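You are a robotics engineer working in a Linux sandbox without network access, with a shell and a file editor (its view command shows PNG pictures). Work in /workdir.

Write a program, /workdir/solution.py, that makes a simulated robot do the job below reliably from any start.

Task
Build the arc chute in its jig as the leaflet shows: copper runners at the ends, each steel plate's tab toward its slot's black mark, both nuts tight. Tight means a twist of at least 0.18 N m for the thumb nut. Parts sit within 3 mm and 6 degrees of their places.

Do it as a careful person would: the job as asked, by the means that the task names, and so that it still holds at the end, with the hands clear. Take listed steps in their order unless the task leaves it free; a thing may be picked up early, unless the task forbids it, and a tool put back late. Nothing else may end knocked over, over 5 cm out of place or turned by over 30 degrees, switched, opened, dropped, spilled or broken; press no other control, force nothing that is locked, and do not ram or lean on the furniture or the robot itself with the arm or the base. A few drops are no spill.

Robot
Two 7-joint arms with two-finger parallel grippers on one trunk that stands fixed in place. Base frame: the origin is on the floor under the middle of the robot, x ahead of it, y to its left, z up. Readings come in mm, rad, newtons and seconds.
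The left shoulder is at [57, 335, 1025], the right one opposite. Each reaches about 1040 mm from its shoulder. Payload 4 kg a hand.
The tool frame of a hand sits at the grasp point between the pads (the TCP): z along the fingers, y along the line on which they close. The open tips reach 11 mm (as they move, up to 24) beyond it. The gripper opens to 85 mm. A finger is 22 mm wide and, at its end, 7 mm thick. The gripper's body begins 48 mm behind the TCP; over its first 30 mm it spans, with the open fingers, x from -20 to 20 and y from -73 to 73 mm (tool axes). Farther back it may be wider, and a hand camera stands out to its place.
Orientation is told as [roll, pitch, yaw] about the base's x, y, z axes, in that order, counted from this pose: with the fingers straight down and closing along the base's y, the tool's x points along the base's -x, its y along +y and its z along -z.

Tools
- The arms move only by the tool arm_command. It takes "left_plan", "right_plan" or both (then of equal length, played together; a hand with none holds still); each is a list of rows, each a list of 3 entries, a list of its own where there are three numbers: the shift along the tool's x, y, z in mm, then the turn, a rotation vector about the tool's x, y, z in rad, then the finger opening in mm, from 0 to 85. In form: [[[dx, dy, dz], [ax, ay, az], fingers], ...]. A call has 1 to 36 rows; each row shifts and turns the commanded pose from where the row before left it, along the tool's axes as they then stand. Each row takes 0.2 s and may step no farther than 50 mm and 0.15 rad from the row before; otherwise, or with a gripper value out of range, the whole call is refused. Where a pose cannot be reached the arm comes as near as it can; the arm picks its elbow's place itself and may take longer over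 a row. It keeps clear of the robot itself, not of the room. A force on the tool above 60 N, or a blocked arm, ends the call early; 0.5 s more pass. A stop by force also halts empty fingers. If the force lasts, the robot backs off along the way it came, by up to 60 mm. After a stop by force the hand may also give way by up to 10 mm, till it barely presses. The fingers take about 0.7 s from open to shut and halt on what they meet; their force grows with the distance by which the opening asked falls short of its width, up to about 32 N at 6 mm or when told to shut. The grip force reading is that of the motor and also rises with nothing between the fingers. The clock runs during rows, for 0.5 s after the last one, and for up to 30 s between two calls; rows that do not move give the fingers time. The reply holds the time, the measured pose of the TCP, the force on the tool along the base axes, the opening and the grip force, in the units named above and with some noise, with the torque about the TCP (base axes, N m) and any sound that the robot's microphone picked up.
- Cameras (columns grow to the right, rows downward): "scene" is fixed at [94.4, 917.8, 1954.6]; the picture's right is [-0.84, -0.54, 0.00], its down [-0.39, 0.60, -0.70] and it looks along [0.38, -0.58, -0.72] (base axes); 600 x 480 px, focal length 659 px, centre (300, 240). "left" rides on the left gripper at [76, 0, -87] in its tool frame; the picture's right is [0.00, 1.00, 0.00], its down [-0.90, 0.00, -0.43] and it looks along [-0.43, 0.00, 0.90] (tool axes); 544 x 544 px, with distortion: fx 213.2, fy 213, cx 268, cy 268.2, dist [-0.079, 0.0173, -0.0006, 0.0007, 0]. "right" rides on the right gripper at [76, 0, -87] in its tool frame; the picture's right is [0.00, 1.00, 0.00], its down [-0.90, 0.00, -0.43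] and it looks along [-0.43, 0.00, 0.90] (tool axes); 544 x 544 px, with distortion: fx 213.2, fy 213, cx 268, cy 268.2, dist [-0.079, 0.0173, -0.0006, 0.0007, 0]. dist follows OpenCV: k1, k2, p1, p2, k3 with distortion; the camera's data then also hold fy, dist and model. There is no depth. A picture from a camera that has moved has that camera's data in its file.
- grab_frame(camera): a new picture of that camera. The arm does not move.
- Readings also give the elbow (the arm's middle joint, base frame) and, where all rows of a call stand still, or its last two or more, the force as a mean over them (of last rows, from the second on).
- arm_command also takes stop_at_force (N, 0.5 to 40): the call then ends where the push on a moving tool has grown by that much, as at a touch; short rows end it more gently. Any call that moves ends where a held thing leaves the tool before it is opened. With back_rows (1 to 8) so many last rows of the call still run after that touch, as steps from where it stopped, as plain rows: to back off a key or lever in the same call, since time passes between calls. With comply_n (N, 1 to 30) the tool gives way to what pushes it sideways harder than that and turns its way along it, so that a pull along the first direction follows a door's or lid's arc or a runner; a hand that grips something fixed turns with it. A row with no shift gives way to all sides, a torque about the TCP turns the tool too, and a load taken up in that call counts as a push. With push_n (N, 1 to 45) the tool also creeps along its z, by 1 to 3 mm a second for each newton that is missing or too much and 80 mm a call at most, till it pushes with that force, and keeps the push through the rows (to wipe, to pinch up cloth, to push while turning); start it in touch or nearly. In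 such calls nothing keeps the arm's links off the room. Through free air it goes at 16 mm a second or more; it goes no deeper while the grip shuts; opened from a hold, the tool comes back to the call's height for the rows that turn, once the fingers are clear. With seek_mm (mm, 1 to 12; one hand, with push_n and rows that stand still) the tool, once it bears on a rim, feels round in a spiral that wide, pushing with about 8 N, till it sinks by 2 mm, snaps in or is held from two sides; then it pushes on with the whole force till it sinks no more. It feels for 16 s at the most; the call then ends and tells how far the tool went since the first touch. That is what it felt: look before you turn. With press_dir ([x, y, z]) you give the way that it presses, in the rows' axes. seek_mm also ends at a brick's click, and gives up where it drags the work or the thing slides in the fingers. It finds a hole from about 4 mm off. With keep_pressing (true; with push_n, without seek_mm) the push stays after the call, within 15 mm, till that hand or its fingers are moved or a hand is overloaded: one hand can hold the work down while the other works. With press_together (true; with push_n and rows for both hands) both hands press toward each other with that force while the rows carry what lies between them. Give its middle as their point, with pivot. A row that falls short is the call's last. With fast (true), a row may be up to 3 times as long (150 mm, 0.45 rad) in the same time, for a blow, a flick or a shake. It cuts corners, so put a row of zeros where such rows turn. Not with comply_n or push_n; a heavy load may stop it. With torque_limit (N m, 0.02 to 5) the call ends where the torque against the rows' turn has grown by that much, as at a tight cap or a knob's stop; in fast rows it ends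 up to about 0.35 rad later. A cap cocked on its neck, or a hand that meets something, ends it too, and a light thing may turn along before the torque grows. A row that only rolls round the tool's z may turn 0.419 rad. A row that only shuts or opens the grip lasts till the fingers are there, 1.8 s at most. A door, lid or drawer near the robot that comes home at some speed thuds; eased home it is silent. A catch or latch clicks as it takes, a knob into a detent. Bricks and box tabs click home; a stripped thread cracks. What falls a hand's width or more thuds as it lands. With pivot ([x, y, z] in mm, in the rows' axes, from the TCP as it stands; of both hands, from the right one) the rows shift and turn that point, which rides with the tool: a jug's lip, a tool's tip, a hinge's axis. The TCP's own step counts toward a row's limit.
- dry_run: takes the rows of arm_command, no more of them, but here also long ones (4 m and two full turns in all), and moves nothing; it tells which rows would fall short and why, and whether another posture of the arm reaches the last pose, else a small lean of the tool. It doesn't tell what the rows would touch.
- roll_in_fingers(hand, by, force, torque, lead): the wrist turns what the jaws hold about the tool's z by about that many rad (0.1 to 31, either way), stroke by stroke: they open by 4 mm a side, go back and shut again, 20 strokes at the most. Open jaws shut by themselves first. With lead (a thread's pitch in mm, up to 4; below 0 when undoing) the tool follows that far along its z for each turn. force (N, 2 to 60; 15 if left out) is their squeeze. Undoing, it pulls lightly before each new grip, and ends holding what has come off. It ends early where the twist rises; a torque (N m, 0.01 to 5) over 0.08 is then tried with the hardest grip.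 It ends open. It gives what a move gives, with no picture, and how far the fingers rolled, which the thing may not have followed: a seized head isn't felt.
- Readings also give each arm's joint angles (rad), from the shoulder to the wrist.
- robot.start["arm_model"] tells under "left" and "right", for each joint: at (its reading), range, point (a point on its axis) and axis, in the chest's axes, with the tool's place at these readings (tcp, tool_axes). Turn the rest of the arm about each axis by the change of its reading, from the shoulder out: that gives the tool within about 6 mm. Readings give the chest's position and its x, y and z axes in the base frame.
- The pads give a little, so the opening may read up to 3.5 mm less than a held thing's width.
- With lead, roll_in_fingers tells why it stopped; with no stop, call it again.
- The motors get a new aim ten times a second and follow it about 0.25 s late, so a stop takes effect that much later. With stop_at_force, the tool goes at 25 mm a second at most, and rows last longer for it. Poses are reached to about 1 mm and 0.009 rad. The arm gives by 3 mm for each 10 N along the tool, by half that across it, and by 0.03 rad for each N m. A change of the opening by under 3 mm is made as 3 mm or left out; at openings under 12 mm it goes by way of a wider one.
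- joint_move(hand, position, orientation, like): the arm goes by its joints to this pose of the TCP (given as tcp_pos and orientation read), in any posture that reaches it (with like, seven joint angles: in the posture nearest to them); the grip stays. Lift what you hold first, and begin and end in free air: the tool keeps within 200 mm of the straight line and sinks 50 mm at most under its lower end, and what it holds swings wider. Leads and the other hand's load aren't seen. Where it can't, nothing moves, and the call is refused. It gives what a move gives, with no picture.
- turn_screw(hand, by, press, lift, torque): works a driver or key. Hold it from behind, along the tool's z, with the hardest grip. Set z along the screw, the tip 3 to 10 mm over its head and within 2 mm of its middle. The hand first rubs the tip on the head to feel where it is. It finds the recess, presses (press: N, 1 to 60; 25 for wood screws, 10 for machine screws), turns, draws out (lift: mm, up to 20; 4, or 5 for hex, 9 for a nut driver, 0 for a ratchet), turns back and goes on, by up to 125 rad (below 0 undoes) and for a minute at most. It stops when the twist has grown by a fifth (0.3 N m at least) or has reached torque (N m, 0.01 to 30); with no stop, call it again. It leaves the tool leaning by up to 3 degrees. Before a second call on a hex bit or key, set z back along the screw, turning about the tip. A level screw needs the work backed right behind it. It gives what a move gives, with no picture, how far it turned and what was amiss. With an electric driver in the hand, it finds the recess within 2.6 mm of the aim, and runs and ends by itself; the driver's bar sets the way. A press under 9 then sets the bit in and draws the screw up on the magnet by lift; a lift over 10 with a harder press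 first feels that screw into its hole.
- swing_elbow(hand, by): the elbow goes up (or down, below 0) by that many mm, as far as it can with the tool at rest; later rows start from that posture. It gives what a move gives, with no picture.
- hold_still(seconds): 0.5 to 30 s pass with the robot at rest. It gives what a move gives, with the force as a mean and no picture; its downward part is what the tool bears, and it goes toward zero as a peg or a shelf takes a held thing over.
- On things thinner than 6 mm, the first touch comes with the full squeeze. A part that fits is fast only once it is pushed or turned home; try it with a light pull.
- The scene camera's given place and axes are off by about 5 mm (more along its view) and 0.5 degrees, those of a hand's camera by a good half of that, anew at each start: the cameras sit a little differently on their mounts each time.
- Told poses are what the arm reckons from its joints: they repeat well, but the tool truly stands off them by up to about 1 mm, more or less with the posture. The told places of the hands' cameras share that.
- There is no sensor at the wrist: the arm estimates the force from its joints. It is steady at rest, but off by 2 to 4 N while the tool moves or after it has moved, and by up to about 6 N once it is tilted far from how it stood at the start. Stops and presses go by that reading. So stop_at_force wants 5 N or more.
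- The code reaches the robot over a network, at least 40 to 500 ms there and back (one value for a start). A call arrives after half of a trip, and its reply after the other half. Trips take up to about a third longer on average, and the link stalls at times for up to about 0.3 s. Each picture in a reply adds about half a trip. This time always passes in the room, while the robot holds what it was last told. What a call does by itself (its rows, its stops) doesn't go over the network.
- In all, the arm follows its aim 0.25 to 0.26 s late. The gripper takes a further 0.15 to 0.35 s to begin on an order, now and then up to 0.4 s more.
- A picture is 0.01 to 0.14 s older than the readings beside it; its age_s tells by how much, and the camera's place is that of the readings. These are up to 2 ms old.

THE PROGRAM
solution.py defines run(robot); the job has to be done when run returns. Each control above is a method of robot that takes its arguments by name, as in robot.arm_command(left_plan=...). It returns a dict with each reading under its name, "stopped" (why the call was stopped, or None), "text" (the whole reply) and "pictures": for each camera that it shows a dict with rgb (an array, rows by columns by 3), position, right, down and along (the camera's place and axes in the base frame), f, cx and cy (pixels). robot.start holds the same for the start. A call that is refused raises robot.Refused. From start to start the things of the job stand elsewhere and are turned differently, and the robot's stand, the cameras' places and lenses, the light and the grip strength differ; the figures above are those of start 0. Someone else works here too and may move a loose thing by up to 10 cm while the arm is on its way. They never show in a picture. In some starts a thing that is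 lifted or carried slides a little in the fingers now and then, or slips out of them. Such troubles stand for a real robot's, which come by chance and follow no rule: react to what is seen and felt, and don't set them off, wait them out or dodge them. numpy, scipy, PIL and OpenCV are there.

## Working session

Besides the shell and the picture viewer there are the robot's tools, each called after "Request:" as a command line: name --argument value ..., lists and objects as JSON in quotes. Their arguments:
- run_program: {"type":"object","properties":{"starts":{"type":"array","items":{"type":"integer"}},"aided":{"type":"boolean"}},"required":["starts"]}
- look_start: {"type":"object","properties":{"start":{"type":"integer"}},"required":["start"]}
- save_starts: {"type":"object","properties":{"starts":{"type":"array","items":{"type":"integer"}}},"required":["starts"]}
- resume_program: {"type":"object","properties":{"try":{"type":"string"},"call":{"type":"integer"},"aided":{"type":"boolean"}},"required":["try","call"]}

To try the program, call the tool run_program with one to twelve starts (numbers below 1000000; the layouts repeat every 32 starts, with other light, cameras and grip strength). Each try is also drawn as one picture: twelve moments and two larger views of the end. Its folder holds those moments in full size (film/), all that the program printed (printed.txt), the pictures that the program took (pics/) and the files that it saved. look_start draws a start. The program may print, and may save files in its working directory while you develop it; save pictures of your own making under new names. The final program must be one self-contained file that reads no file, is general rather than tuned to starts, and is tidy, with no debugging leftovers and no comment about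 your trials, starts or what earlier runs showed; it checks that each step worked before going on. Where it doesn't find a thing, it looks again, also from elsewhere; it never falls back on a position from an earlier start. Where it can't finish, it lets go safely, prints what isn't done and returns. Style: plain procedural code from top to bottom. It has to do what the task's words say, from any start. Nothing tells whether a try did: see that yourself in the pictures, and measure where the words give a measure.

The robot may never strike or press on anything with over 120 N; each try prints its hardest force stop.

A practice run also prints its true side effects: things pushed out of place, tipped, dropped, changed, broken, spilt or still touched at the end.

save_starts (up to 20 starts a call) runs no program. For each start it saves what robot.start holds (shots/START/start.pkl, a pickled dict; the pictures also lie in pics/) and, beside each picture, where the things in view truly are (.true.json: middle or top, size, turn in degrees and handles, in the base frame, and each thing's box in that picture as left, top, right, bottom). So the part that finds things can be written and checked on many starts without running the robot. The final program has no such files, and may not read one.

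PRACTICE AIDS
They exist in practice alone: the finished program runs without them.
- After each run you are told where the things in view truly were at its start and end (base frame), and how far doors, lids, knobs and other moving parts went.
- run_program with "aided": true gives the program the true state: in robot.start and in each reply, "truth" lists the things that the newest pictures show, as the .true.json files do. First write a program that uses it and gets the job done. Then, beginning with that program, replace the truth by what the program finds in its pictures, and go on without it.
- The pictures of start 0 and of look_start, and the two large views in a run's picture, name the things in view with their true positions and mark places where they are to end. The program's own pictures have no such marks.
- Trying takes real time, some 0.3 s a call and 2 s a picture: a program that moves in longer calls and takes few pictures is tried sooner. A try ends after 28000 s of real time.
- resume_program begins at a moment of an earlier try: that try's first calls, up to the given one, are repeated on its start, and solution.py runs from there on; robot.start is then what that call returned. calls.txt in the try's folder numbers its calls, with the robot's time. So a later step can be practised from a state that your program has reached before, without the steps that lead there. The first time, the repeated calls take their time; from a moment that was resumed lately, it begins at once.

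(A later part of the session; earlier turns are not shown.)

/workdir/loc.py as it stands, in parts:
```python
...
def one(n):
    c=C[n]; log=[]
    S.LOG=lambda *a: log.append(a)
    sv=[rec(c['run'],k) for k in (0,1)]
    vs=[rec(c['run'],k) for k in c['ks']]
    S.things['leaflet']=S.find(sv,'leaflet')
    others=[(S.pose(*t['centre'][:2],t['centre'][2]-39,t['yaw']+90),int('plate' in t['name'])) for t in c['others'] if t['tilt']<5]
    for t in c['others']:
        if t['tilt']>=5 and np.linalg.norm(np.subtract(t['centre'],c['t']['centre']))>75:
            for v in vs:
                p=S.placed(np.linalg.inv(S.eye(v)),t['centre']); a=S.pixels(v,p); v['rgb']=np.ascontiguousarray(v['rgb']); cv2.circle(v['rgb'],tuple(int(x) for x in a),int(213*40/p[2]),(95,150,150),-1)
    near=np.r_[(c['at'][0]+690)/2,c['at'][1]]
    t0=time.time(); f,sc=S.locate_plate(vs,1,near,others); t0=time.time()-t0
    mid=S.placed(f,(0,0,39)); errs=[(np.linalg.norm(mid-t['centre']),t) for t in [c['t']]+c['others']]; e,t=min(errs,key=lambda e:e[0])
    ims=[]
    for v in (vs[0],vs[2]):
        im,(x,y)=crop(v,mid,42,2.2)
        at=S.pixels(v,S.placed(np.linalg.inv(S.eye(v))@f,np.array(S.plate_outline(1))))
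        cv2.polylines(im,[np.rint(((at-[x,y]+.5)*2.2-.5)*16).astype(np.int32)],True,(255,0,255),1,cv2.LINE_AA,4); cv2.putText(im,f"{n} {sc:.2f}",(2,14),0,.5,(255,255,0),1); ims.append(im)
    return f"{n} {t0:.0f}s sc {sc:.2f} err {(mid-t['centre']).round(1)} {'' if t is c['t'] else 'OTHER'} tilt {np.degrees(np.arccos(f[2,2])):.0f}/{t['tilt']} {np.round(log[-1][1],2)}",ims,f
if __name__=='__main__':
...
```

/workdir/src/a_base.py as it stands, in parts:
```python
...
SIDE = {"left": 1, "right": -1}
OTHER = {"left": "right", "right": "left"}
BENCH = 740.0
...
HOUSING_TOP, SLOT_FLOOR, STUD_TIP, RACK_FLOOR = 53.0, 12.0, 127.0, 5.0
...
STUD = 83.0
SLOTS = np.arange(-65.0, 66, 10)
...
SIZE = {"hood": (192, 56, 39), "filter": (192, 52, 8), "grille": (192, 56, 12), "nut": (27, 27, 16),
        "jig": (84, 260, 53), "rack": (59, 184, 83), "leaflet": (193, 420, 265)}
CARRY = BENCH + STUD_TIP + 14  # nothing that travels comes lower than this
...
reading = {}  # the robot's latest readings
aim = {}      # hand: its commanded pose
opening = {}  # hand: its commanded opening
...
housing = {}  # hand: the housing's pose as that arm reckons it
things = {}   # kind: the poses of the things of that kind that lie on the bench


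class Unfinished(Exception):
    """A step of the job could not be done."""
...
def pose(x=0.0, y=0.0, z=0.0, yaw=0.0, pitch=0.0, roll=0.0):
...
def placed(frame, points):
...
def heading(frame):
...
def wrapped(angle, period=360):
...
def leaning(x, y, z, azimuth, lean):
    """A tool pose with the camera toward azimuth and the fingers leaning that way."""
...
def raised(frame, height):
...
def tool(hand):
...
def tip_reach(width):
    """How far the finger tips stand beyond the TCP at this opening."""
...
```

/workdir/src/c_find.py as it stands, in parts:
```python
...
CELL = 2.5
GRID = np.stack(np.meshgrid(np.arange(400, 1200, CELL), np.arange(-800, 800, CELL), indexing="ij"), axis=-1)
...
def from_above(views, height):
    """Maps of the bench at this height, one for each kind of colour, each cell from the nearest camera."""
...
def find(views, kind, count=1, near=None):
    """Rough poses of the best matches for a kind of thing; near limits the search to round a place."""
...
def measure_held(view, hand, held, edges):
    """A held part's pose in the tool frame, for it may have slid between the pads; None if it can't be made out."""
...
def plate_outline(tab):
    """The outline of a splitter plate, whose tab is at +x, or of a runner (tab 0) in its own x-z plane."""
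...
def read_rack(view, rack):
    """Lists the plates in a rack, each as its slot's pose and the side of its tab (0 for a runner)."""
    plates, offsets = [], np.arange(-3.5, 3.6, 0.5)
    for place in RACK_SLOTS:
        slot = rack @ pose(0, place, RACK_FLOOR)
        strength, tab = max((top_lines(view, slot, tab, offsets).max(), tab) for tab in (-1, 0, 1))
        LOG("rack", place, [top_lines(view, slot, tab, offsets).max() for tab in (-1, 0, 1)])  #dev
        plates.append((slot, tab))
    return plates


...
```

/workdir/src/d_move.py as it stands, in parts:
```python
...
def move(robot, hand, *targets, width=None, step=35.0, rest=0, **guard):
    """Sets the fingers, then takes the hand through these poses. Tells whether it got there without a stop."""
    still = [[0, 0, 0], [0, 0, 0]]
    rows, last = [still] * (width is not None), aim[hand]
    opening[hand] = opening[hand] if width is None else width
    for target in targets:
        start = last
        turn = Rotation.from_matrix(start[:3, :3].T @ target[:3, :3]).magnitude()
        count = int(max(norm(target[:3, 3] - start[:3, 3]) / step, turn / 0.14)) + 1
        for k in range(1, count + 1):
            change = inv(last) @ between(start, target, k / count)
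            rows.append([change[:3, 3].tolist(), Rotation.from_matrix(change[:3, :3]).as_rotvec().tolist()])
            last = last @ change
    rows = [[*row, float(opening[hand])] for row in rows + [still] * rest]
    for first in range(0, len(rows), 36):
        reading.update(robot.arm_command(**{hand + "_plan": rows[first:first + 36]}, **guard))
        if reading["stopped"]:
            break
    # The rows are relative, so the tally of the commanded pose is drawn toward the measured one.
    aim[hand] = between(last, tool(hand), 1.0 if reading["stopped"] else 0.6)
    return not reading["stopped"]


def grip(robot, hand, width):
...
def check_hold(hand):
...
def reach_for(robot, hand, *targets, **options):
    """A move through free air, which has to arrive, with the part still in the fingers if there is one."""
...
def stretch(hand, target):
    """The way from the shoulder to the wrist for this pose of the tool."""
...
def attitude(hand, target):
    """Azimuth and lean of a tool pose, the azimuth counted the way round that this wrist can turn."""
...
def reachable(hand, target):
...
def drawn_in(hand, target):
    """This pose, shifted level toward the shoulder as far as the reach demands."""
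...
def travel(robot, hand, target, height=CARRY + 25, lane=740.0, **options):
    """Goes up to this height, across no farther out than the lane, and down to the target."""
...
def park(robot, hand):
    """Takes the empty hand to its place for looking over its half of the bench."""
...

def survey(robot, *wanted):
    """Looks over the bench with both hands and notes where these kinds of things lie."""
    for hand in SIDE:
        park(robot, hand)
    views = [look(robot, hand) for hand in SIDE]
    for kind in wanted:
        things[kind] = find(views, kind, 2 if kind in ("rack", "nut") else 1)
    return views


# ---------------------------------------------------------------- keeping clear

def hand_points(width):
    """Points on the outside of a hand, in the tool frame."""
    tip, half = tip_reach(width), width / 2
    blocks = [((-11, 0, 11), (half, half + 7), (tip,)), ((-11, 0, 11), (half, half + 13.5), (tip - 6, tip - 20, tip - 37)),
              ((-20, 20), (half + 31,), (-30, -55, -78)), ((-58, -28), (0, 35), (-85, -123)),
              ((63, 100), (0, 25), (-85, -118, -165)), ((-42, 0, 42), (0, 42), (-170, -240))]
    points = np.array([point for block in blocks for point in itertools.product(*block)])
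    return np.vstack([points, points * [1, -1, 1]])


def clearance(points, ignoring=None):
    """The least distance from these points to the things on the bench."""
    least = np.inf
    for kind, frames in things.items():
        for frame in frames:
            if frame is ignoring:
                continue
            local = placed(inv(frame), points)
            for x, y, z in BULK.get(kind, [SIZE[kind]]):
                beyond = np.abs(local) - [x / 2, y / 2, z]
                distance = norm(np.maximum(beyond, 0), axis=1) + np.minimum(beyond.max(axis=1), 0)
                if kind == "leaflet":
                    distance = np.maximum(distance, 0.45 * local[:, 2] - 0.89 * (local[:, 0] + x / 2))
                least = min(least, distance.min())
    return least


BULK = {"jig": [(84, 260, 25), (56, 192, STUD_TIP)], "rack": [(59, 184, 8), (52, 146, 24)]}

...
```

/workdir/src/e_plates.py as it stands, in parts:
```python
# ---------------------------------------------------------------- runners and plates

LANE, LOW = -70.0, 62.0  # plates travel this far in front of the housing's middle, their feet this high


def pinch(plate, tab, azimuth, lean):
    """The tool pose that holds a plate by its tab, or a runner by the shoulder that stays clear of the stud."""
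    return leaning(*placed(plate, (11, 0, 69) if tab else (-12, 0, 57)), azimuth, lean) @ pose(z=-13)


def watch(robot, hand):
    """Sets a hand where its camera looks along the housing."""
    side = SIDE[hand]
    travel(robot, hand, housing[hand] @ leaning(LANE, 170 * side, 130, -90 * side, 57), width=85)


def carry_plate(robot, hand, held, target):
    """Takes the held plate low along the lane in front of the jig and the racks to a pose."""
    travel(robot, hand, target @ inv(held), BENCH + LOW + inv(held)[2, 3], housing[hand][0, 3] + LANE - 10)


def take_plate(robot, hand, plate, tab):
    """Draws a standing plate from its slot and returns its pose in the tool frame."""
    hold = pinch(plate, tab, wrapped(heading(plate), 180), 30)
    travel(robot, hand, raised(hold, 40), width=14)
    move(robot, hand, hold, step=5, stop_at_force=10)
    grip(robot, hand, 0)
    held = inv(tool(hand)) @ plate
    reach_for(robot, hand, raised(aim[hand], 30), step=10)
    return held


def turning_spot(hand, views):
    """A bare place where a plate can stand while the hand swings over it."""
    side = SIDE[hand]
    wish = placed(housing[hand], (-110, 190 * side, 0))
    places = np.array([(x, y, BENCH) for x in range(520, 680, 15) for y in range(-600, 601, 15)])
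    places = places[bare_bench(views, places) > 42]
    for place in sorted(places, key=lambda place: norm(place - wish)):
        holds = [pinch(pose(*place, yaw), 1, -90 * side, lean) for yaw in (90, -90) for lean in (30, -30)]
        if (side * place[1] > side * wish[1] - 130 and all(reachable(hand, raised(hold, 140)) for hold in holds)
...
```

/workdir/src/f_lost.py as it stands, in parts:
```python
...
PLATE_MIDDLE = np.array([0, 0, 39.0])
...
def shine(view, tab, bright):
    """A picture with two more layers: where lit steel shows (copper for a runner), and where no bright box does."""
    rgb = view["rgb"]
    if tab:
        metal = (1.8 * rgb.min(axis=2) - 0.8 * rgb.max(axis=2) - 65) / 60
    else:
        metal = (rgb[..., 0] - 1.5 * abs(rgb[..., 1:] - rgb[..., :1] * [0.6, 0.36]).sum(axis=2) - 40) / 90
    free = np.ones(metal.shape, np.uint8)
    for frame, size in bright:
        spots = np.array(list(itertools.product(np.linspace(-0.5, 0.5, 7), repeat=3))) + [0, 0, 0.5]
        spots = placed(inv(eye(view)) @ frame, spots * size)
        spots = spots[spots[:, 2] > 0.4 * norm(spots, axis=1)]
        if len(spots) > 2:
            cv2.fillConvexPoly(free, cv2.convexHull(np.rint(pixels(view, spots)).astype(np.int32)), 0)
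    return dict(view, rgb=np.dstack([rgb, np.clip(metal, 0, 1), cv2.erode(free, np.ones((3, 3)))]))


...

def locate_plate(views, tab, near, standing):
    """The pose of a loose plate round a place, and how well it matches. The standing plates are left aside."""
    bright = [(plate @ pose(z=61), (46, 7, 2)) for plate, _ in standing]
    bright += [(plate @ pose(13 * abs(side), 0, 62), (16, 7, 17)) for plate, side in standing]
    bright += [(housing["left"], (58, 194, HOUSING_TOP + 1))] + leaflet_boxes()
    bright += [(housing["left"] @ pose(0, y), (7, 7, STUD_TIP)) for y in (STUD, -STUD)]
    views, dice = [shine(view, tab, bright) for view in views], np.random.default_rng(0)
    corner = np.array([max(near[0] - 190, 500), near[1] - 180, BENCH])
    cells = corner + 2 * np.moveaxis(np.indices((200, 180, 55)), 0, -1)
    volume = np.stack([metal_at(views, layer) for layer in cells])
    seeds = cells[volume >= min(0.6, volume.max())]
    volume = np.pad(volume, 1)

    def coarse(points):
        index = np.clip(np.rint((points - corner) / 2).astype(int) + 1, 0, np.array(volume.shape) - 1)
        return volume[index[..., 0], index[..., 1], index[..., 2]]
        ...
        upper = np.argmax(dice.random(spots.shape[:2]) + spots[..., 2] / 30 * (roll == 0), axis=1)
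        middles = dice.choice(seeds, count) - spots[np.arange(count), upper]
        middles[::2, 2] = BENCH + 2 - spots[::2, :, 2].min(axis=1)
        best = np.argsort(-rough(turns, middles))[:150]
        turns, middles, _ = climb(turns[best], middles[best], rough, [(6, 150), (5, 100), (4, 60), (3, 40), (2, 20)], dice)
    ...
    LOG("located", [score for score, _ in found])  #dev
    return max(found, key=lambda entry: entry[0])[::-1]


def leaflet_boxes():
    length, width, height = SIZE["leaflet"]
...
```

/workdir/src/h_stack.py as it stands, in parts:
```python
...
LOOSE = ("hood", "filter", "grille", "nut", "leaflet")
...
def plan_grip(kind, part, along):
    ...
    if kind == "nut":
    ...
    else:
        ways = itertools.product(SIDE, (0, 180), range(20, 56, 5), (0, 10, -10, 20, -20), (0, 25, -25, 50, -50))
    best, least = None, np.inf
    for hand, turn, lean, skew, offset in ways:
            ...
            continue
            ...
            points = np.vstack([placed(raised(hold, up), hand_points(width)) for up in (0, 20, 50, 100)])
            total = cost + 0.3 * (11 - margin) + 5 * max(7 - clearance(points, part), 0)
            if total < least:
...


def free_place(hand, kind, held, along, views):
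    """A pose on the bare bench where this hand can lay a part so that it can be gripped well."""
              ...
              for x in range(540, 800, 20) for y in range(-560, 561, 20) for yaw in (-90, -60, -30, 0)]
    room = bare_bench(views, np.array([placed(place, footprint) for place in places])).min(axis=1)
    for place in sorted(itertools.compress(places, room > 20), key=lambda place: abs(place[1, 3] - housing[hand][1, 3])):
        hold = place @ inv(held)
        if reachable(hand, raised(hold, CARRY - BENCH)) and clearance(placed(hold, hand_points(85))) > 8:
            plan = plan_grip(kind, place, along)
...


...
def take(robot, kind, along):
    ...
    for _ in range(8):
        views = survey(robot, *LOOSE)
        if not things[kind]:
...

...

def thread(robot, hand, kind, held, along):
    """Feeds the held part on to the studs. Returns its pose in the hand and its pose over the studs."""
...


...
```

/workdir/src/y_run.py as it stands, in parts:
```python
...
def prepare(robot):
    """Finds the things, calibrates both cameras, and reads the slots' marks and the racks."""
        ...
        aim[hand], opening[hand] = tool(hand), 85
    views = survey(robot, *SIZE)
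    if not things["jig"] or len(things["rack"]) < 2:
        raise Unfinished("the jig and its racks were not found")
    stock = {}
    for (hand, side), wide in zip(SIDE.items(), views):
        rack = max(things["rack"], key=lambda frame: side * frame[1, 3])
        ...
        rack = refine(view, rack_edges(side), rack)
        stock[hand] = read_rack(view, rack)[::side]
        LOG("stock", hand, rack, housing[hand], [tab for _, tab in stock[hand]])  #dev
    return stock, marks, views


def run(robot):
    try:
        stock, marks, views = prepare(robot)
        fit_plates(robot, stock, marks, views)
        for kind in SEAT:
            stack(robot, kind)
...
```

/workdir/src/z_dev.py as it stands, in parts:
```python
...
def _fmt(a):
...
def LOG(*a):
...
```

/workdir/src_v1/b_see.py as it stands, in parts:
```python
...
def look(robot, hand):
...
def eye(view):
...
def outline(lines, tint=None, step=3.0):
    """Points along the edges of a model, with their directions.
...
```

View /workdir/v/a.png

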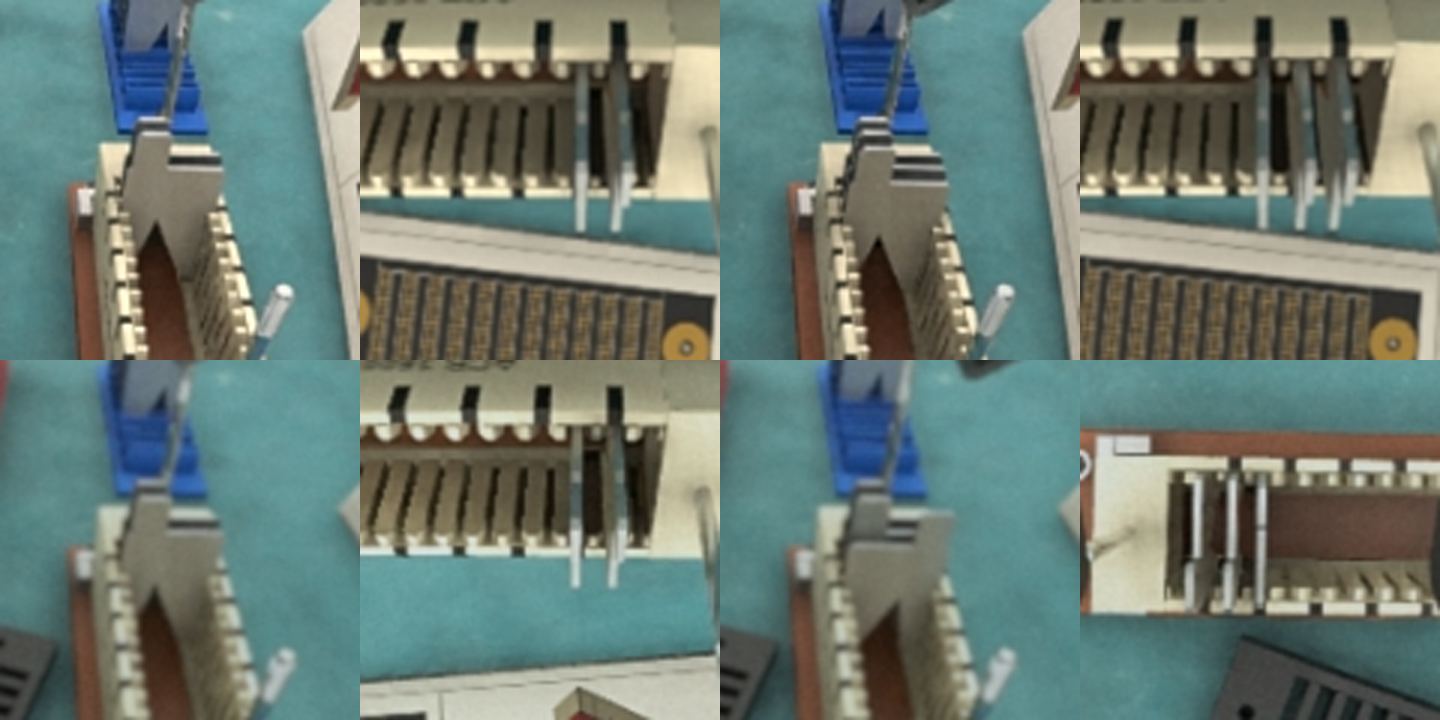

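```bash
cd /workdir; python3 - <<'E'
def sub(f,a,b):
    s=open(f).read(); assert a in s,(f,a); open(f,'w').write(s.replace(a,b))
sub('src/a_base.py','''things = {}   # kind: the poses of the things of that kind that lie on the bench
''','''things = {}   # kind: the poses of the things of that kind that lie on the bench
plates = []   # the plates that stand in a rack or in the housing, each as (pose, 1), a runner as (pose, 0)
surveyed = [] # the latest views over the whole bench
''')
f='src/d_move.py'
s=open(f).read()
s=s[:s.index('def survey')]+'''def survey(robot, *wanted):
    """Looks over the bench with both hands and notes where these kinds of things lie."""
    for hand in SIDE:
        park(robot, hand)
    surveyed[:] = [look(robot, hand) for hand in SIDE]
    for kind in wanted:
        things[kind] = find(surveyed, kind, 2 if kind in ("rack", "nut") else 1)


# ---------------------------------------------------------------- keeping clear

def hand_points(width):
    """Points on the outside of a hand, in the tool frame."""
    tip, half, across = tip_reach(width), width / 2, np.linspace(-11, 11, 5)
    blocks = [(across, (half, half + 7), (tip,)), (across, (half, half + 7, half + 13.5), (tip - 6, tip - 20, tip - 37)),
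              ((-20, 0, 20), (half + 31,), (-30, -55, -78)), ((-58, -28), (0, 35), (-85, -123)),
              ((63, 100), (0, 25), (-85, -118, -165)), ((-42, 0, 42), (0, 42), (-170, -240))]
    points = np.array([point for block in blocks for point in itertools.product(*block)])
    return np.vstack([points, points * [1, -1, 1]])


def boxes_of(kind, frame):
    """Boxes that hold a thing, each as the pose of its underside's middle and its extents."""
    length, width, height = SIZE[kind]
    if kind == "leaflet":
        return [(frame, (length, width, 10)),
                (frame @ pose(-length / 2 - 6, pitch=27) @ pose(20), (40, width + 12, height + 50))]
    if kind == "rack":
        return [(frame, (length, width, RACK_FLOOR + 1)), (frame, (52, 146, 24))]
    if kind == "jig":
        return [(frame, (56, 192, HOUSING_TOP)), *((frame @ pose(0, y), (6, 6, STUD_TIP)) for y in (STUD, -STUD)),
                *((frame @ pose(0, y), (76, 32, 25)) for y in (92, -92)), (frame, (length, width, SLOT_FLOOR))]
    return [(frame, SIZE[kind])]


def obstacles(ignoring=None):
    boxes = [box for kind in things for frame in things[kind] if frame is not ignoring for box in boxes_of(kind, frame)]
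    for plate, tab in plates:
        boxes += [(plate, (44, 2, 62)), (plate @ pose(13 * tab), (14, 2, 78))]
    return [(inv(frame @ pose(z=size[2] / 2)), np.array(size) / 2) for frame, size in boxes]


def clearance(points, boxes):
    """The least distance from these points to the obstacles; negative inside one."""
    beyond = np.array([np.abs(placed(frame, points)) - half for frame, half in boxes])
    return (norm(np.maximum(beyond, 0), axis=2) + np.minimum(beyond.max(axis=2), 0)).min()


def bare_bench(points):
    """How much bare bench the survey shows round each of these places."""
    room = distance_transform_edt(from_above(surveyed, 0)["bench"]) * CELL
    cells = ((points[..., :2] - GRID[0, 0]) / CELL).reshape(-1, 2).T
    return map_coordinates(room, cells, order=0).reshape(points.shape[:-1])


'''
open(f,'w').write(s)
f='src/h_stack.py'
sub(f,'clearance(points, part)','clearance(points, boxes)')
sub(f,'best, least = None, np.inf','best, least, boxes = None, np.inf, obstacles(part)')
sub(f,'held, along, views)','held, along)')
sub(f,'bare_bench(views, ','bare_bench(')
sub(f,'clearance(placed(hold, hand_points(85)))','clearance(placed(hold, hand_points(85)), obstacles())')
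sub(f,'views = survey','survey')
f='src/f_lost.py'
s=open(f).read()
s=s[:s.index('def leaflet_boxes')]
a=s.index('def locate_plate');b=s.index('    corner = np.array')
s=s[:a]+'''def locate_plate(views, tab, near):
    """The pose of a loose plate round a place, and how well it matches."""
    bright = [(plate @ pose(z=61), (46, 7, 2)) for plate, _ in plates]
    bright += [(plate @ pose(13 * kind, 0, 62), (16, 7, 17)) for plate, kind in plates]
    bright += boxes_of("jig", things["jig"][0])[:3] + [box for frame in things["leaflet"] for box in boxes_of("leaflet", frame)]
    views, dice = [shine(view, tab, bright) for view in views], np.random.default_rng(0)
'''+s[b:]
s=s.replace('np.ones((3, 3))','np.ones((5, 5))')
s=s.replace('''    return max(found, key=lambda entry: entry[0])[::-1]
''','''    score, plate = max(found, key=lambda entry: entry[0])
    return raised(plate, -abs(plate[2, 1])) @ pose(yaw=180 * (tab == 0 and plate[0, 0] < 0)), score
''')
open(f,'w').write(s)

open('src/e_plates.py','w').write('''# ---------------------------------------------------------------- runners and plates

LANE, LOW = -70.0, 62.0  # plates travel this far in front of the housing's middle, their feet this high


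def pinch(plate, tab, azimuth, lean):
    """The tool pose that holds a plate by its tab, or a runner by the shoulder that stays clear of the stud."""
    return leaning(*placed(plate, (11, 0, 69) if tab else (-12, 0, 57)), azimuth, lean) @ pose(z=-13)


def squared(held, axis, middle):
    """A plate's pose in the tool frame once the pads have drawn this axis and this point of it between them."""
    turn = Rotation.align_vectors([[0, np.sign(held[1, axis]), 0]], [held[:3, axis]])[0]
    result = pose(0, 0, 0, *turn.as_euler("ZYX", degrees=True)) @ held
    result[:3, 3] += placed(held, middle) * [1, 0, 1] - placed(result, middle)
    return result


def watch(robot, hand):
    """Sets a hand where its camera looks along the lane."""
    side = SIDE[hand]
    spot = housing[hand] @ leaning(LANE, 170 * side, 130, -90 * side, 57)
    if norm(aim[hand] - spot) > 5:
        travel(robot, hand, spot, width=85)


def carry_plate(robot, hand, held, target):
    """Takes the held plate low along the lane in front of the jig and the racks to a pose."""
    travel(robot, hand, target @ inv(held), BENCH + LOW + inv(held)[2, 3], housing[hand][0, 3] + LANE - 10)


def take_plate(robot, hand, plate, tab):
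    """Draws a standing plate from its slot and returns its pose in the tool frame."""
    hold = pinch(plate, tab, wrapped(heading(plate), 180), 30)
    travel(robot, hand, raised(hold, 34), width=14)
    # Only the tips fit between the plates until the fingers are nearly shut.
    move(robot, hand, raised(hold, 19), step=5, stop_at_force=8)
    if not move(robot, hand, hold, width=6, step=5, stop_at_force=12) and tool(hand)[2, 3] > hold[2, 3] + 5:
        raise Lost
    grip(robot, hand, 0)
    held = squared(inv(tool(hand)) @ plate, 1, (0, 0, 65))
    reach_for(robot, hand, raised(aim[hand], 30), step=10)
    return held


def turning_spot(hand):
    """A bare place where a plate can stand while the hand swings over it."""
    side, boxes = SIDE[hand], obstacles()
    wish = placed(housing[hand], (-110, 190 * side, 0))
    places = np.array([(x, y, BENCH) for x in range(520, 680, 10) for y in range(-600, 601, 10)])
    places = places[bare_bench(places) > 34]
    for place in sorted(places, key=lambda place: norm(place - wish)):
        holds = [pinch(pose(*place, yaw), 1, -90 * side, lean) for yaw in (90, -90) for lean in (30, -30)]
        if (side * place[1] > side * wish[1] - 150 and all(reachable(hand, raised(hold, LOW)) for hold in holds)
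                and clearance(np.vstack([placed(hold, hand_points(6)) for hold in holds]), boxes) > 12):
            return place
    raise Unfinished("there is no free place on the bench for turning a plate")


def turn_plate(robot, hand, held):
    """Stands the held plate on the bench and grips it from the other side, so that it can be turned round."""
    azimuth = -90 * SIDE[hand]
    plate = pose(*turning_spot(hand), azimuth + 180 * (held[0, 0] < 0))
    carry_plate(robot, hand, held, raised(plate, 18))
    move(robot, hand, raised(plate, -3) @ inv(held), step=2, stop_at_force=6)
    LOG("stand", (tool(hand) @ held)[:3, 3] - plate[:3, 3])  #dev
    check_hold(hand)
    grip(robot, hand, 6)
    reach_for(robot, hand, *(pinch(plate, 1, azimuth, lean) for lean in np.linspace(30, -30, 10)))
    grip(robot, hand, 0)
    return squared(inv(tool(hand)) @ plate, 1, (0, 0, 65))


def seat_of(hand, place, mark):
    return housing[hand] @ pose(0, place, SLOT_FLOOR, 180 * (mark < 0))


def insert_plate(robot, hand, held, place, mark):
    """Lowers the held plate into a slot and lets it slide home."""
    seat, lines = seat_of(hand, place, mark), plate_outline(mark)
    edges = outline([lines[:-5], lines[-2:]] if mark else [lines[:6]], step=2.0)
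    for miss in (0, 0.8, -0.8, 0, 1.6, -1.6):
        carry_plate(robot, hand, held, housing[hand] @ pose(LANE, 0, LOW, 180 * (mark < 0)))
        measured = measure_held(look(robot, OTHER[hand]), hand, held, [edges])
        held = held if measured is None else measured
        over = pose(0, miss, LOW - SLOT_FLOOR) @ seat
        reach_for(robot, hand, pose(LANE) @ over @ inv(held), over @ inv(held), step=25)
        move(robot, hand, raised(over, SLOT_FLOOR + 17 - LOW) @ inv(held), step=3, stop_at_force=8)
        check_hold(hand)
        if (tool(hand) @ held)[2, 3] < seat[2, 3] + 27:
            return
    raise Unfinished("a plate would not enter its slot")


def seated(robot, hand, place, mark):
    """Presses with a finger tip where the plate's tab belongs, and tells whether it is there at the right height."""
    azimuth, lean = attitude(hand, aim[hand])
    spot = placed(seat_of(hand, place, mark), (13, 0, 78) if mark else (-3, -1.5 * np.sign(place), 78))
    touch = leaning(*spot, *((0, 30) if lean > 0 else (180, -30))) @ pose(11 * np.sign(lean), 0, -tip_reach(0))
    travel(robot, hand, raised(touch, 25), CARRY - 10)
    for force in (8, 20):
        felt = not move(robot, hand, raised(touch, -4), width=0, step=3, stop_at_force=force)
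        height = tool(hand)[2, 3] - touch[2, 3]
        LOG("seated", place, mark, felt, height)  #dev
        if height < 2.5:
            break
    reach_for(robot, hand, raised(touch, 45), width=14)
    return felt and abs(height) < 2.5


''')

open('src/g_recover.py','w').write('''# ---------------------------------------------------------------- picking up a fallen plate

def search_plate(robot, tab, near):
    """Looks for a fallen plate from several sides, first round this place and then farther off."""
    for x, y in [near[:2], (690, near[1] - 220), (690, near[1] + 220), (690, near[1] - 440), (690, near[1] + 440)]:
        hand = "left" if y > 0 else "right"
        x, y = np.clip(x, 600, 760), np.clip(y, -520, 520)
        park(robot, OTHER[hand])
        views = []
        for ahead, aside, lean in ((-20, 140, 25), (30, 60, 30), (30, -30, 30), (-20, -140, 25), (-120, -70, 40), (-130, 40, 40)):
            spot = leaning(x + ahead, y + aside * SIDE[hand], CARRY + 25, 0, lean)
            travel(robot, hand, drawn_in(hand, spot), lane=800, width=85, rest=1)
            views.append(look(robot, hand))
        plate, score = locate_plate(views, tab, (x, y))
        LOG("found", plate @ pose(*PLATE_MIDDLE), score)  #dev
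        if score > 0.92:
            return plate
    raise Unfinished("a plate that had slipped from the fingers was not found")


def plate_grips(plate, tab):
    """Ways to pinch a loose plate: cost, tool pose at the tips, the plate's axis and point between them, its span."""
    edges = [(0, (0, 0, z), 44) for z in (28, 18, 10, 40, 52)] + [(2, (-18, 0, 31), 62), (2, (15 * tab, 0, 39), 78)]
    faces = [(1, (x * side, 0, z), 2) for x, z in ((13, 53), (0, 52), (14, 36), (17, 10)) for side in (1, -1)]
    for (axis, middle, span), sense, swing in itertools.product(edges + faces, (1, -1), range(-60, 61, 8)):
        closing = sense * plate[:3, axis]
        if abs(closing[2]) > 0.75:
            continue
        down = closing * closing[2] - [0, 0, 1]
        along = Rotation.from_rotvec(closing * swing, degrees=True).apply(down / norm(down))
        frame = np.eye(4)
        frame[:3] = np.column_stack([np.cross(closing, along), closing, along, placed(plate, middle)])
        cost = 40 + 0.2 * abs(swing) + 0.2 * norm(middle - PLATE_MIDDLE)
        if axis == 1:
            if placed(inv(frame) @ plate, plate_outline(tab))[:, 2].min() > -32:
                yield cost, frame @ pose(z=10), axis, middle, span
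            continue
        slant = np.arccos(min(abs(along @ plate[:3, 1]), 1))
        direct = axis == 0 and middle[2] < 30 and slant < 0.45 and frame[:3, 0] @ plate[:3, 2] > 0
        for overlap, extra in ((7, 0), (3.5, 4), (1, 8)):
            if slant < (0.9 if overlap > 1 else 0.5):
                depth = (overlap - 11 * np.sin(slant)) / np.cos(slant)
                yield cost - 35 * direct + extra + 20 * slant, frame @ pose(z=depth), axis, middle, span


def plan_pickup(plate, tab):
    """The best of these ways that a hand can reach with room for its fingers; None if there is none."""
    best, least, boxes = None, np.inf, obstacles()
    for cost, tips, axis, middle, span in sorted(plate_grips(plate, tab), key=lambda way: way[0]):
        for hand, margin in itertools.product(SIDE, (7, 3.5)):
            width = min(span + 2 * margin, 85)
            hold = tips @ pose(z=-tip_reach(width))
            total = cost + (7 - margin) + norm(stretch(hand, hold)) / 100
            way = [hold @ pose(z=-back) for back in (2.5, 15, 30, 45)]
            way += [raised(way[-1], up) for up in (50, 100)]
            if total > least or not all(reachable(hand, frame) for frame in (hold, raised(hold, LOW), way[-1])):
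                continue
            outside = hand_points(width)
            points = np.vstack([placed(frame, outside) for frame in way])
            floor = placed(way[0], outside)[:, 2] - BENCH + np.where(outside[:, 2] > 0, 4, -4)
            room = min(clearance(points, boxes), floor.min())
            total += 6 * max(5 - room, 0)
            if room > 0.5 and total < least:
                least, best = total, (hand, hold, width, axis, middle, span)
    LOG("pickup", least, best)  #dev
    return best


def hand_over(robot, hand, held, tab):
    """Passes a plate that is held by its edges to the other hand, which takes it by its faces."""
    other, side = OTHER[hand], SIDE[hand]
    meeting = [pose(610, housing[hand][1, 3], BENCH + LOW, 0, 0, 45 * side) @ pose(yaw=yaw) for yaw in (0, 180)]
    plate = min(meeting, key=lambda frame: (frame @ inv(held))[2, 2])
    travel(robot, hand, plate @ inv(held), CARRY - 30, 620)
    plate = plate @ pose(yaw=180 * (tab == 0 and plate[0, 0] < 0))
    hold = plate @ pinch(pose(), tab, 180 * (plate[0, 0] < 0), 30)
    travel(robot, other, hold @ pose(z=-60), width=30)
    check_hold(hand)
    if not move(robot, other, hold, step=5, stop_at_force=8):
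        raise Lost
    grip(robot, other, 0)
    check_hold(other)
    grip(robot, hand, 62)
    reach_for(robot, hand, aim[hand] @ pose(z=-70))
    watch(robot, hand)
    held = squared(inv(tool(other)) @ plate, 1, (0, 0, 65))
    reach_for(robot, other, pose(*plate[:2, 3], BENCH + LOW, 180 * (plate[0, 0] < 0)) @ inv(held))
    return other, held


def lay_flat(robot, hand, held, tab, by_faces):
    """Lays the held plate on the barest place near the hand."""
    places = np.array([(x, y * SIDE[hand], BENCH) for x in range(550, 670, 10) for y in range(-80, 560, 10)])
    place = places[np.argmax(np.minimum(bare_bench(places), 75) - 0.04 * norm(places - aim[hand][:3, 3], axis=1))]
    azimuth = np.clip(attitude(hand, aim[hand])[0] * SIDE[hand], -135, 90) * SIDE[hand]
    hold = leaning(0, 0, 0, azimuth, 0) @ pose(roll=20 * by_faces)
    corners = placed(hold @ held, plate_outline(tab))
    lowest = min(corners[:, 2].min(), placed(hold, hand_points(reading[hand + "_width"]))[:, 2].min())
    hold = pose(*place - [*corners[:, :2].mean(axis=0), lowest]) @ hold
    travel(robot, hand, raised(hold, 15), hold[2, 3] + LOW + 25, 650)
    move(robot, hand, raised(hold, 1), step=3, stop_at_force=6)
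    grip(robot, hand, min(reading[hand + "_width"] + 25, 85))
    reach_for(robot, hand, raised(aim[hand], 70), step=15)


def recover_plate(robot, tab, near):
    """Finds a fallen plate and takes it up again. Returns the hand and the plate's pose in it."""
    survey(robot, *LOOSE)
    plate = search_plate(robot, tab, near)
    hand = "left" if plate[1, 3] > 0 else "right"
    if plate[2, 2] > 0.98 and abs(plate[0, 0]) > 0.95 and clearance(placed(plate, [PLATE_MIDDLE]), obstacles()) > 12:
        watch(robot, OTHER[hand])
        return hand, take_plate(robot, hand, plate, tab)
    plan = plan_pickup(plate, tab)
    if plan is None:
        raise Unfinished("a fallen plate lies where the fingers cannot get at it")
    hand, hold, width, axis, middle, span = plan
    park(robot, OTHER[hand])
    travel(robot, hand, hold @ pose(z=-45), width=width)
    reach_for(robot, hand, hold @ pose(z=-14), step=15)
    move(robot, hand, hold @ pose(z=3), step=1.5, stop_at_force=6)
    LOG("touched", inv(hold) @ tool(hand))  #dev
    grip(robot, hand, 0)
    check_hold(hand)
    held = squared(inv(tool(hand)) @ plate, axis, middle)
    reach_for(robot, hand, raised(aim[hand], 30), raised(aim[hand], LOW), step=10)
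    if axis == 0 and middle[2] < 30 and held[0, 2] > 0.9 and abs(reading[hand + "_width"] - span) < 2.5:
        return hand_over(robot, hand, held, tab)
    lay_flat(robot, hand, held, tab, axis == 1)
    raise Lost


def fit_plate(robot, hand, plate, place, mark):
    """Brings a plate from its rack into a slot, and picks it up again if it slips."""
    tab, near = abs(mark), None
    for _ in range(10):
        try:
            if near is None:
                watch(robot, OTHER[hand])
                held = take_plate(robot, hand, plate, tab)
            else:
                hand, held = recover_plate(robot, tab, near)
            if held[0, 0] * mark < 0:
                held = turn_plate(robot, hand, held)
            insert_plate(robot, hand, held, place, mark)
        except Lost:
            LOG("LOST", tool(last_moved[0]))  #dev
            hand = last_moved[0]
        near = tool(hand)[:3, 3]
        at_slot = norm(near[:2] - seat_of(hand, place, mark)[:2, 3]) < 45
        for free in SIDE:
            if opening[free] == 0:
                grip(robot, free, 6 if reading[free + "_width"] < 4 else 85)
        reach_for(robot, hand, raised(aim[hand], 32), step=15)
        if at_slot and seated(robot, hand, place, mark):
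            plates.append((seat_of(hand, place, mark), tab))
            return
    raise Unfinished("a plate kept slipping from the fingers")


def fit_plates(robot, marks):
    """Puts in the runners, then the plates whose marks face the robot, then the others."""
    for mark, hands in ((0, ("right", "left")), (-1, ("left", "right")), (1, ("right", "left"))):
        places = [place for place, found in zip(SLOTS, marks) if found == mark]
        for hand in hands:
            side, middle = SIDE[hand], housing[hand][1, 3]
            stock = [plate for plate, tab in plates if tab == abs(mark) and side * (plate[1, 3] - middle) > 130]
            for plate in sorted(stock, key=lambda plate: side * plate[1, 3])[:len(places)]:
                place = max(places, key=lambda place: side * place)
                places.remove(place)
                plates[:] = [entry for entry in plates if entry[0] is not plate]
                fit_plate(robot, hand, plate, place, mark)
        if places:
            raise Unfinished("there are too few plates in the racks")


''')
sub('src/a_base.py','surveyed = [] # the latest views over the whole bench\n','surveyed = [] # the latest views over the whole bench\nlast_moved = [None]\n')
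sub('src/d_move.py','''    still = [[0, 0, 0], [0, 0, 0]]
''','''    still, last_moved[0] = [[0, 0, 0], [0, 0, 0]], hand
''')
sub('src/c_find.py','plates, offsets = [], np','found, offsets = [], np')
sub('src/c_find.py','''        plates.append((slot, tab))
    return plates''','''        if strength > 20:
            found.append((slot @ pose(yaw=180 * (tab < 0)), abs(tab)))
    return found''')
sub('src/c_find.py',"each as its slot's pose and the side of its tab (0 for a runner).","each as its pose and 1, a runner as its pose and 0.")
f='src/y_run.py'
sub(f,'views = survey(robot, *SIZE)','survey(robot, *SIZE)')
sub(f,'    stock = {}\n','')
sub(f,'SIDE.items(), views','SIDE.items(), surveyed')
sub(f,'''        stock[hand] = read_rack(view, rack)[::side]
        LOG("stock", hand, rack, housing[hand], [tab for _, tab in stock[hand]])  #dev
    return stock, marks, views
''','''        plates.extend(read_rack(view, rack))
        racks.append(rack)
        LOG("stock", hand, rack, housing[hand], [tab for _, tab in plates])  #dev
    things.update(rack=racks, jig=[housing["left"]])
    return marks
''')
sub(f,'''    for (hand, side), wide''','''    racks = []
    for (hand, side), wide''')
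sub(f,'''        stock, marks, views = prepare(robot)
        fit_plates(robot, stock, marks, views)
''','''        fit_plates(robot, prepare(robot))
''')
s=open('loc.py').read()
s=s.replace("S.things['leaflet']=S.find(sv,'leaflet')","""for kind in S.SIZE: S.things[kind]=S.find(sv,kind,2 if kind in('rack','nut') else 1)
    S.things['jig']=[S.housing['left']]; S.things['rack']=[S.pose(750,round(S.housing['left'][1,3]/50)*50+y,740) for y in (280,-280)]""")
s=s.replace("t0=time.time(); f,sc=S.locate_plate(vs,1,near,others); t0=time.time()-t0","S.plates[:]=others; f,sc=S.locate_plate(vs,1,near); l=log[-1]; t0=time.time(); p=S.plan_pickup(f,1); t0=time.time()-t0; cost=log[-1][1]; log.append(l)")
s=s.replace("{np.round(log[-1][1],2)}","{p and (round(cost),p[0][0],S._fmt(p[1]),*p[2:5])}")
open('loc.py','w').write(s)
E
OMP_NUM_THREADS=1 python3 loc.py 2>&1 | tail -30
```

```text
0 0s sc 1.05 err [-0.2  1.5  0.2]  tilt 95/99 (53, 'l', '<805.0 262.2 790.4 | -3.9 -12.0 -176.2>', 16, 1, (-13, 0, 53))
1 0s sc 1.16 err [ 1.1  0.1 -0.9]  tilt 1/0 (62, 'l', '<748.8 286.3 810.1 | -0.2 -4.0 179.5>', 9.0, 1, (0, 0, 52))
2 1s sc 1.79 err [ 0.2 -0.4  0.4]  tilt 89/90 (38, 'r', '<640.5 -52.8 761.2 | 89.5 -4.0 178.4>', 51.0, 0, (0, 0, 28))
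3 0s sc 1.07 err [ 0.  -0.7  1.5]  tilt 87/90 (54, 'r', '<702.2 -230.7 797.9 | 1.2 -4.0 178.9>', 16, 1, (-17, 0, 10))
4 0s sc 1.82 err [-0.3 -0.6  0.3]  tilt 86/87 (22, 'r', '<680.6 -153.4 760.6 | 28.8 4.0 176.2>', 58, 0, (0, 0, 28))
5 1s sc 1.83 err [-0.2 -0.6  0.5]  tilt 94/93 (57, 'l', '<686.7 253.7 761.5 | -33.4 -4.0 -178.0>', 51.0, 0, (0, 0, 52))
6 1s sc 0.83 err [-9.5 48.9 -6.2] OTHER tilt 19/0 (69, 'l', '<706.7 156.2 816.1 | -1.4 -4.0 176.2>', 16, 1, (13, 0, 53))
7 2s sc 1.82 err [-0.8  0.8  1.1]  tilt 89/90 (61, 'l', '<637.0 3.2 754.2 | 2.7 -4.0 178.8>', 76, 2, (-18, 0, 31))
8 1s sc 1.80 err [-0.1  0.4  0.8]  tilt 88/90 (59, 'r', '<691.6 -276.3 751.5 | -3.5 4.0 178.5>', 85, 2, (15, 0, 39))
9 0s sc 1.34 err [ 0.  -0.   1.1]  tilt 91/90 (90, 'r', '<772.2 -210.5 780.5 | 0.2 -12.0 178.9>', 76, 2, (-18, 0, 31))
10 0s sc 1.13 err [-0.6 -1.6  0. ]  tilt 2/4 (54, 'l', '<746.7 225.6 811.0 | 0.1 -4.0 -178.4>', 9.0, 1, (0, 0, 52))
11 1s sc 1.66 err [-0.6 -0.2  0.5]  tilt 90/90 (48, 'l', '<652.2 67.5 770.7 | -67.1 -3.4 -147.5>', 51.0, 0, (0, 0, 28))
12 0s sc 1.04 err [-0.2  2.5  0. ]  tilt 91/90 (49, 'r', '<646.8 -285.0 775.5 | -2.6 -4.0 -171.5>', 16, 1, (0, 0, 52))
13 0s sc 1.75 err [-0.1  0.   0.9]  tilt 91/90 (24, 'r', '<678.4 -217.2 760.7 | 18.0 4.0 177.5>', 58, 0, (0, 0, 28))
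14 0s sc 1.63 err [ 1.7 -0.3 -1.2]  tilt 87/86 (70, 'l', '<815.2 212.3 761.6 | -168.0 20.0 177.9>', 58, 0, (0, 0, 40))
15 0s sc 1.78 err [-0.5  0.1  0.7]  tilt 88/90 (18, 'l', '<698.8 263.3 773.9 | -4.9 -4.0 177.2>', 58, 0, (0, 0, 10))
16 2s sc 1.81 err [ 0.1  0.3 -0.1]  tilt 86/86 (60, 'l', '<644.5 75.6 763.2 | -65.8 -27.8 -171.7>', 51.0, 0, (0, 0, 18))
17 0s sc 1.09 err [ 1.  -0.3 -0.4]  tilt 5/4 (54, 'r', '<740.0 -275.9 810.4 | 0.8 -4.0 175.0>', 9.0, 1, (0, 0, 52))
18 0s sc 1.16 err [ 0.4 -0.1  1.5]  tilt 89/90 (50, 'r', '<655.9 -121.1 777.6 | -88.6 4.0 -178.8>', 16, 1, (0, 0, 52))
19 0s sc 1.11 err [-1.4  2.4 -0.1]  tilt 91/90 (55, 'l', '<871.1 256.7 773.9 | -4.4 -27.7 -170.8>', 16, 1, (0, 0, 52))
20 1s sc 1.80 err [0.2 0.5 0.5]  tilt 88/90 (37, 'r', '<633.8 -26.0 762.8 | -111.5 12.0 176.2>', 51.0, 0, (0, 0, 28))
21 0s sc 1.31 err [0.4 1.1 0.7]  tilt 84/84 (50, 'r', '<700.1 -257.2 794.2 | -1.2 -4.0 -179.1>', 16, 1, (-14, 0, 36))
22 1s sc 1.81 err [-1.   0.2 -0. ]  tilt 99/100 (27, 'r', '<624.7 -180.8 771.8 | 99.6 4.0 177.8>', 58, 0, (0, 0, 10))
23 0s sc 1.16 err [ 0.3  2.4 -0. ]  tilt 79/79 (50, 'l', '<663.6 164.8 795.7 | -3.3 -3.9 -170.6>', 16, 1, (14, 0, 36))
24 1s sc 1.76 err [0.4 0.6 0.3]  tilt 102/103 (93, 'l', '<808.7 226.6 763.7 | -43.5 -27.3 166.3>', 85, 2, (15, 0, 39))
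25 0s sc 1.83 err [ 0.1  0.4 -0.2]  tilt 89/90 (23, 'l', '<647.0 159.5 759.1 | -81.7 -4.0 -179.0>', 58, 0, (0, 0, 28))
26 0s sc 1.18 err [-0.7  1.3 -0.7]  tilt 89/90 (54, 'r', '<706.9 -213.9 796.4 | -1.2 -4.0 -176.7>', 16, 1, (-17, 0, 10))
27 0s sc 1.62 err [-0.7  1.1  0.4]  tilt 92/90 (70, 'r', '<802.9 -76.5 757.6 | 9.2 -20.0 -178.3>', 76, 2, (-18, 0, 31))
```

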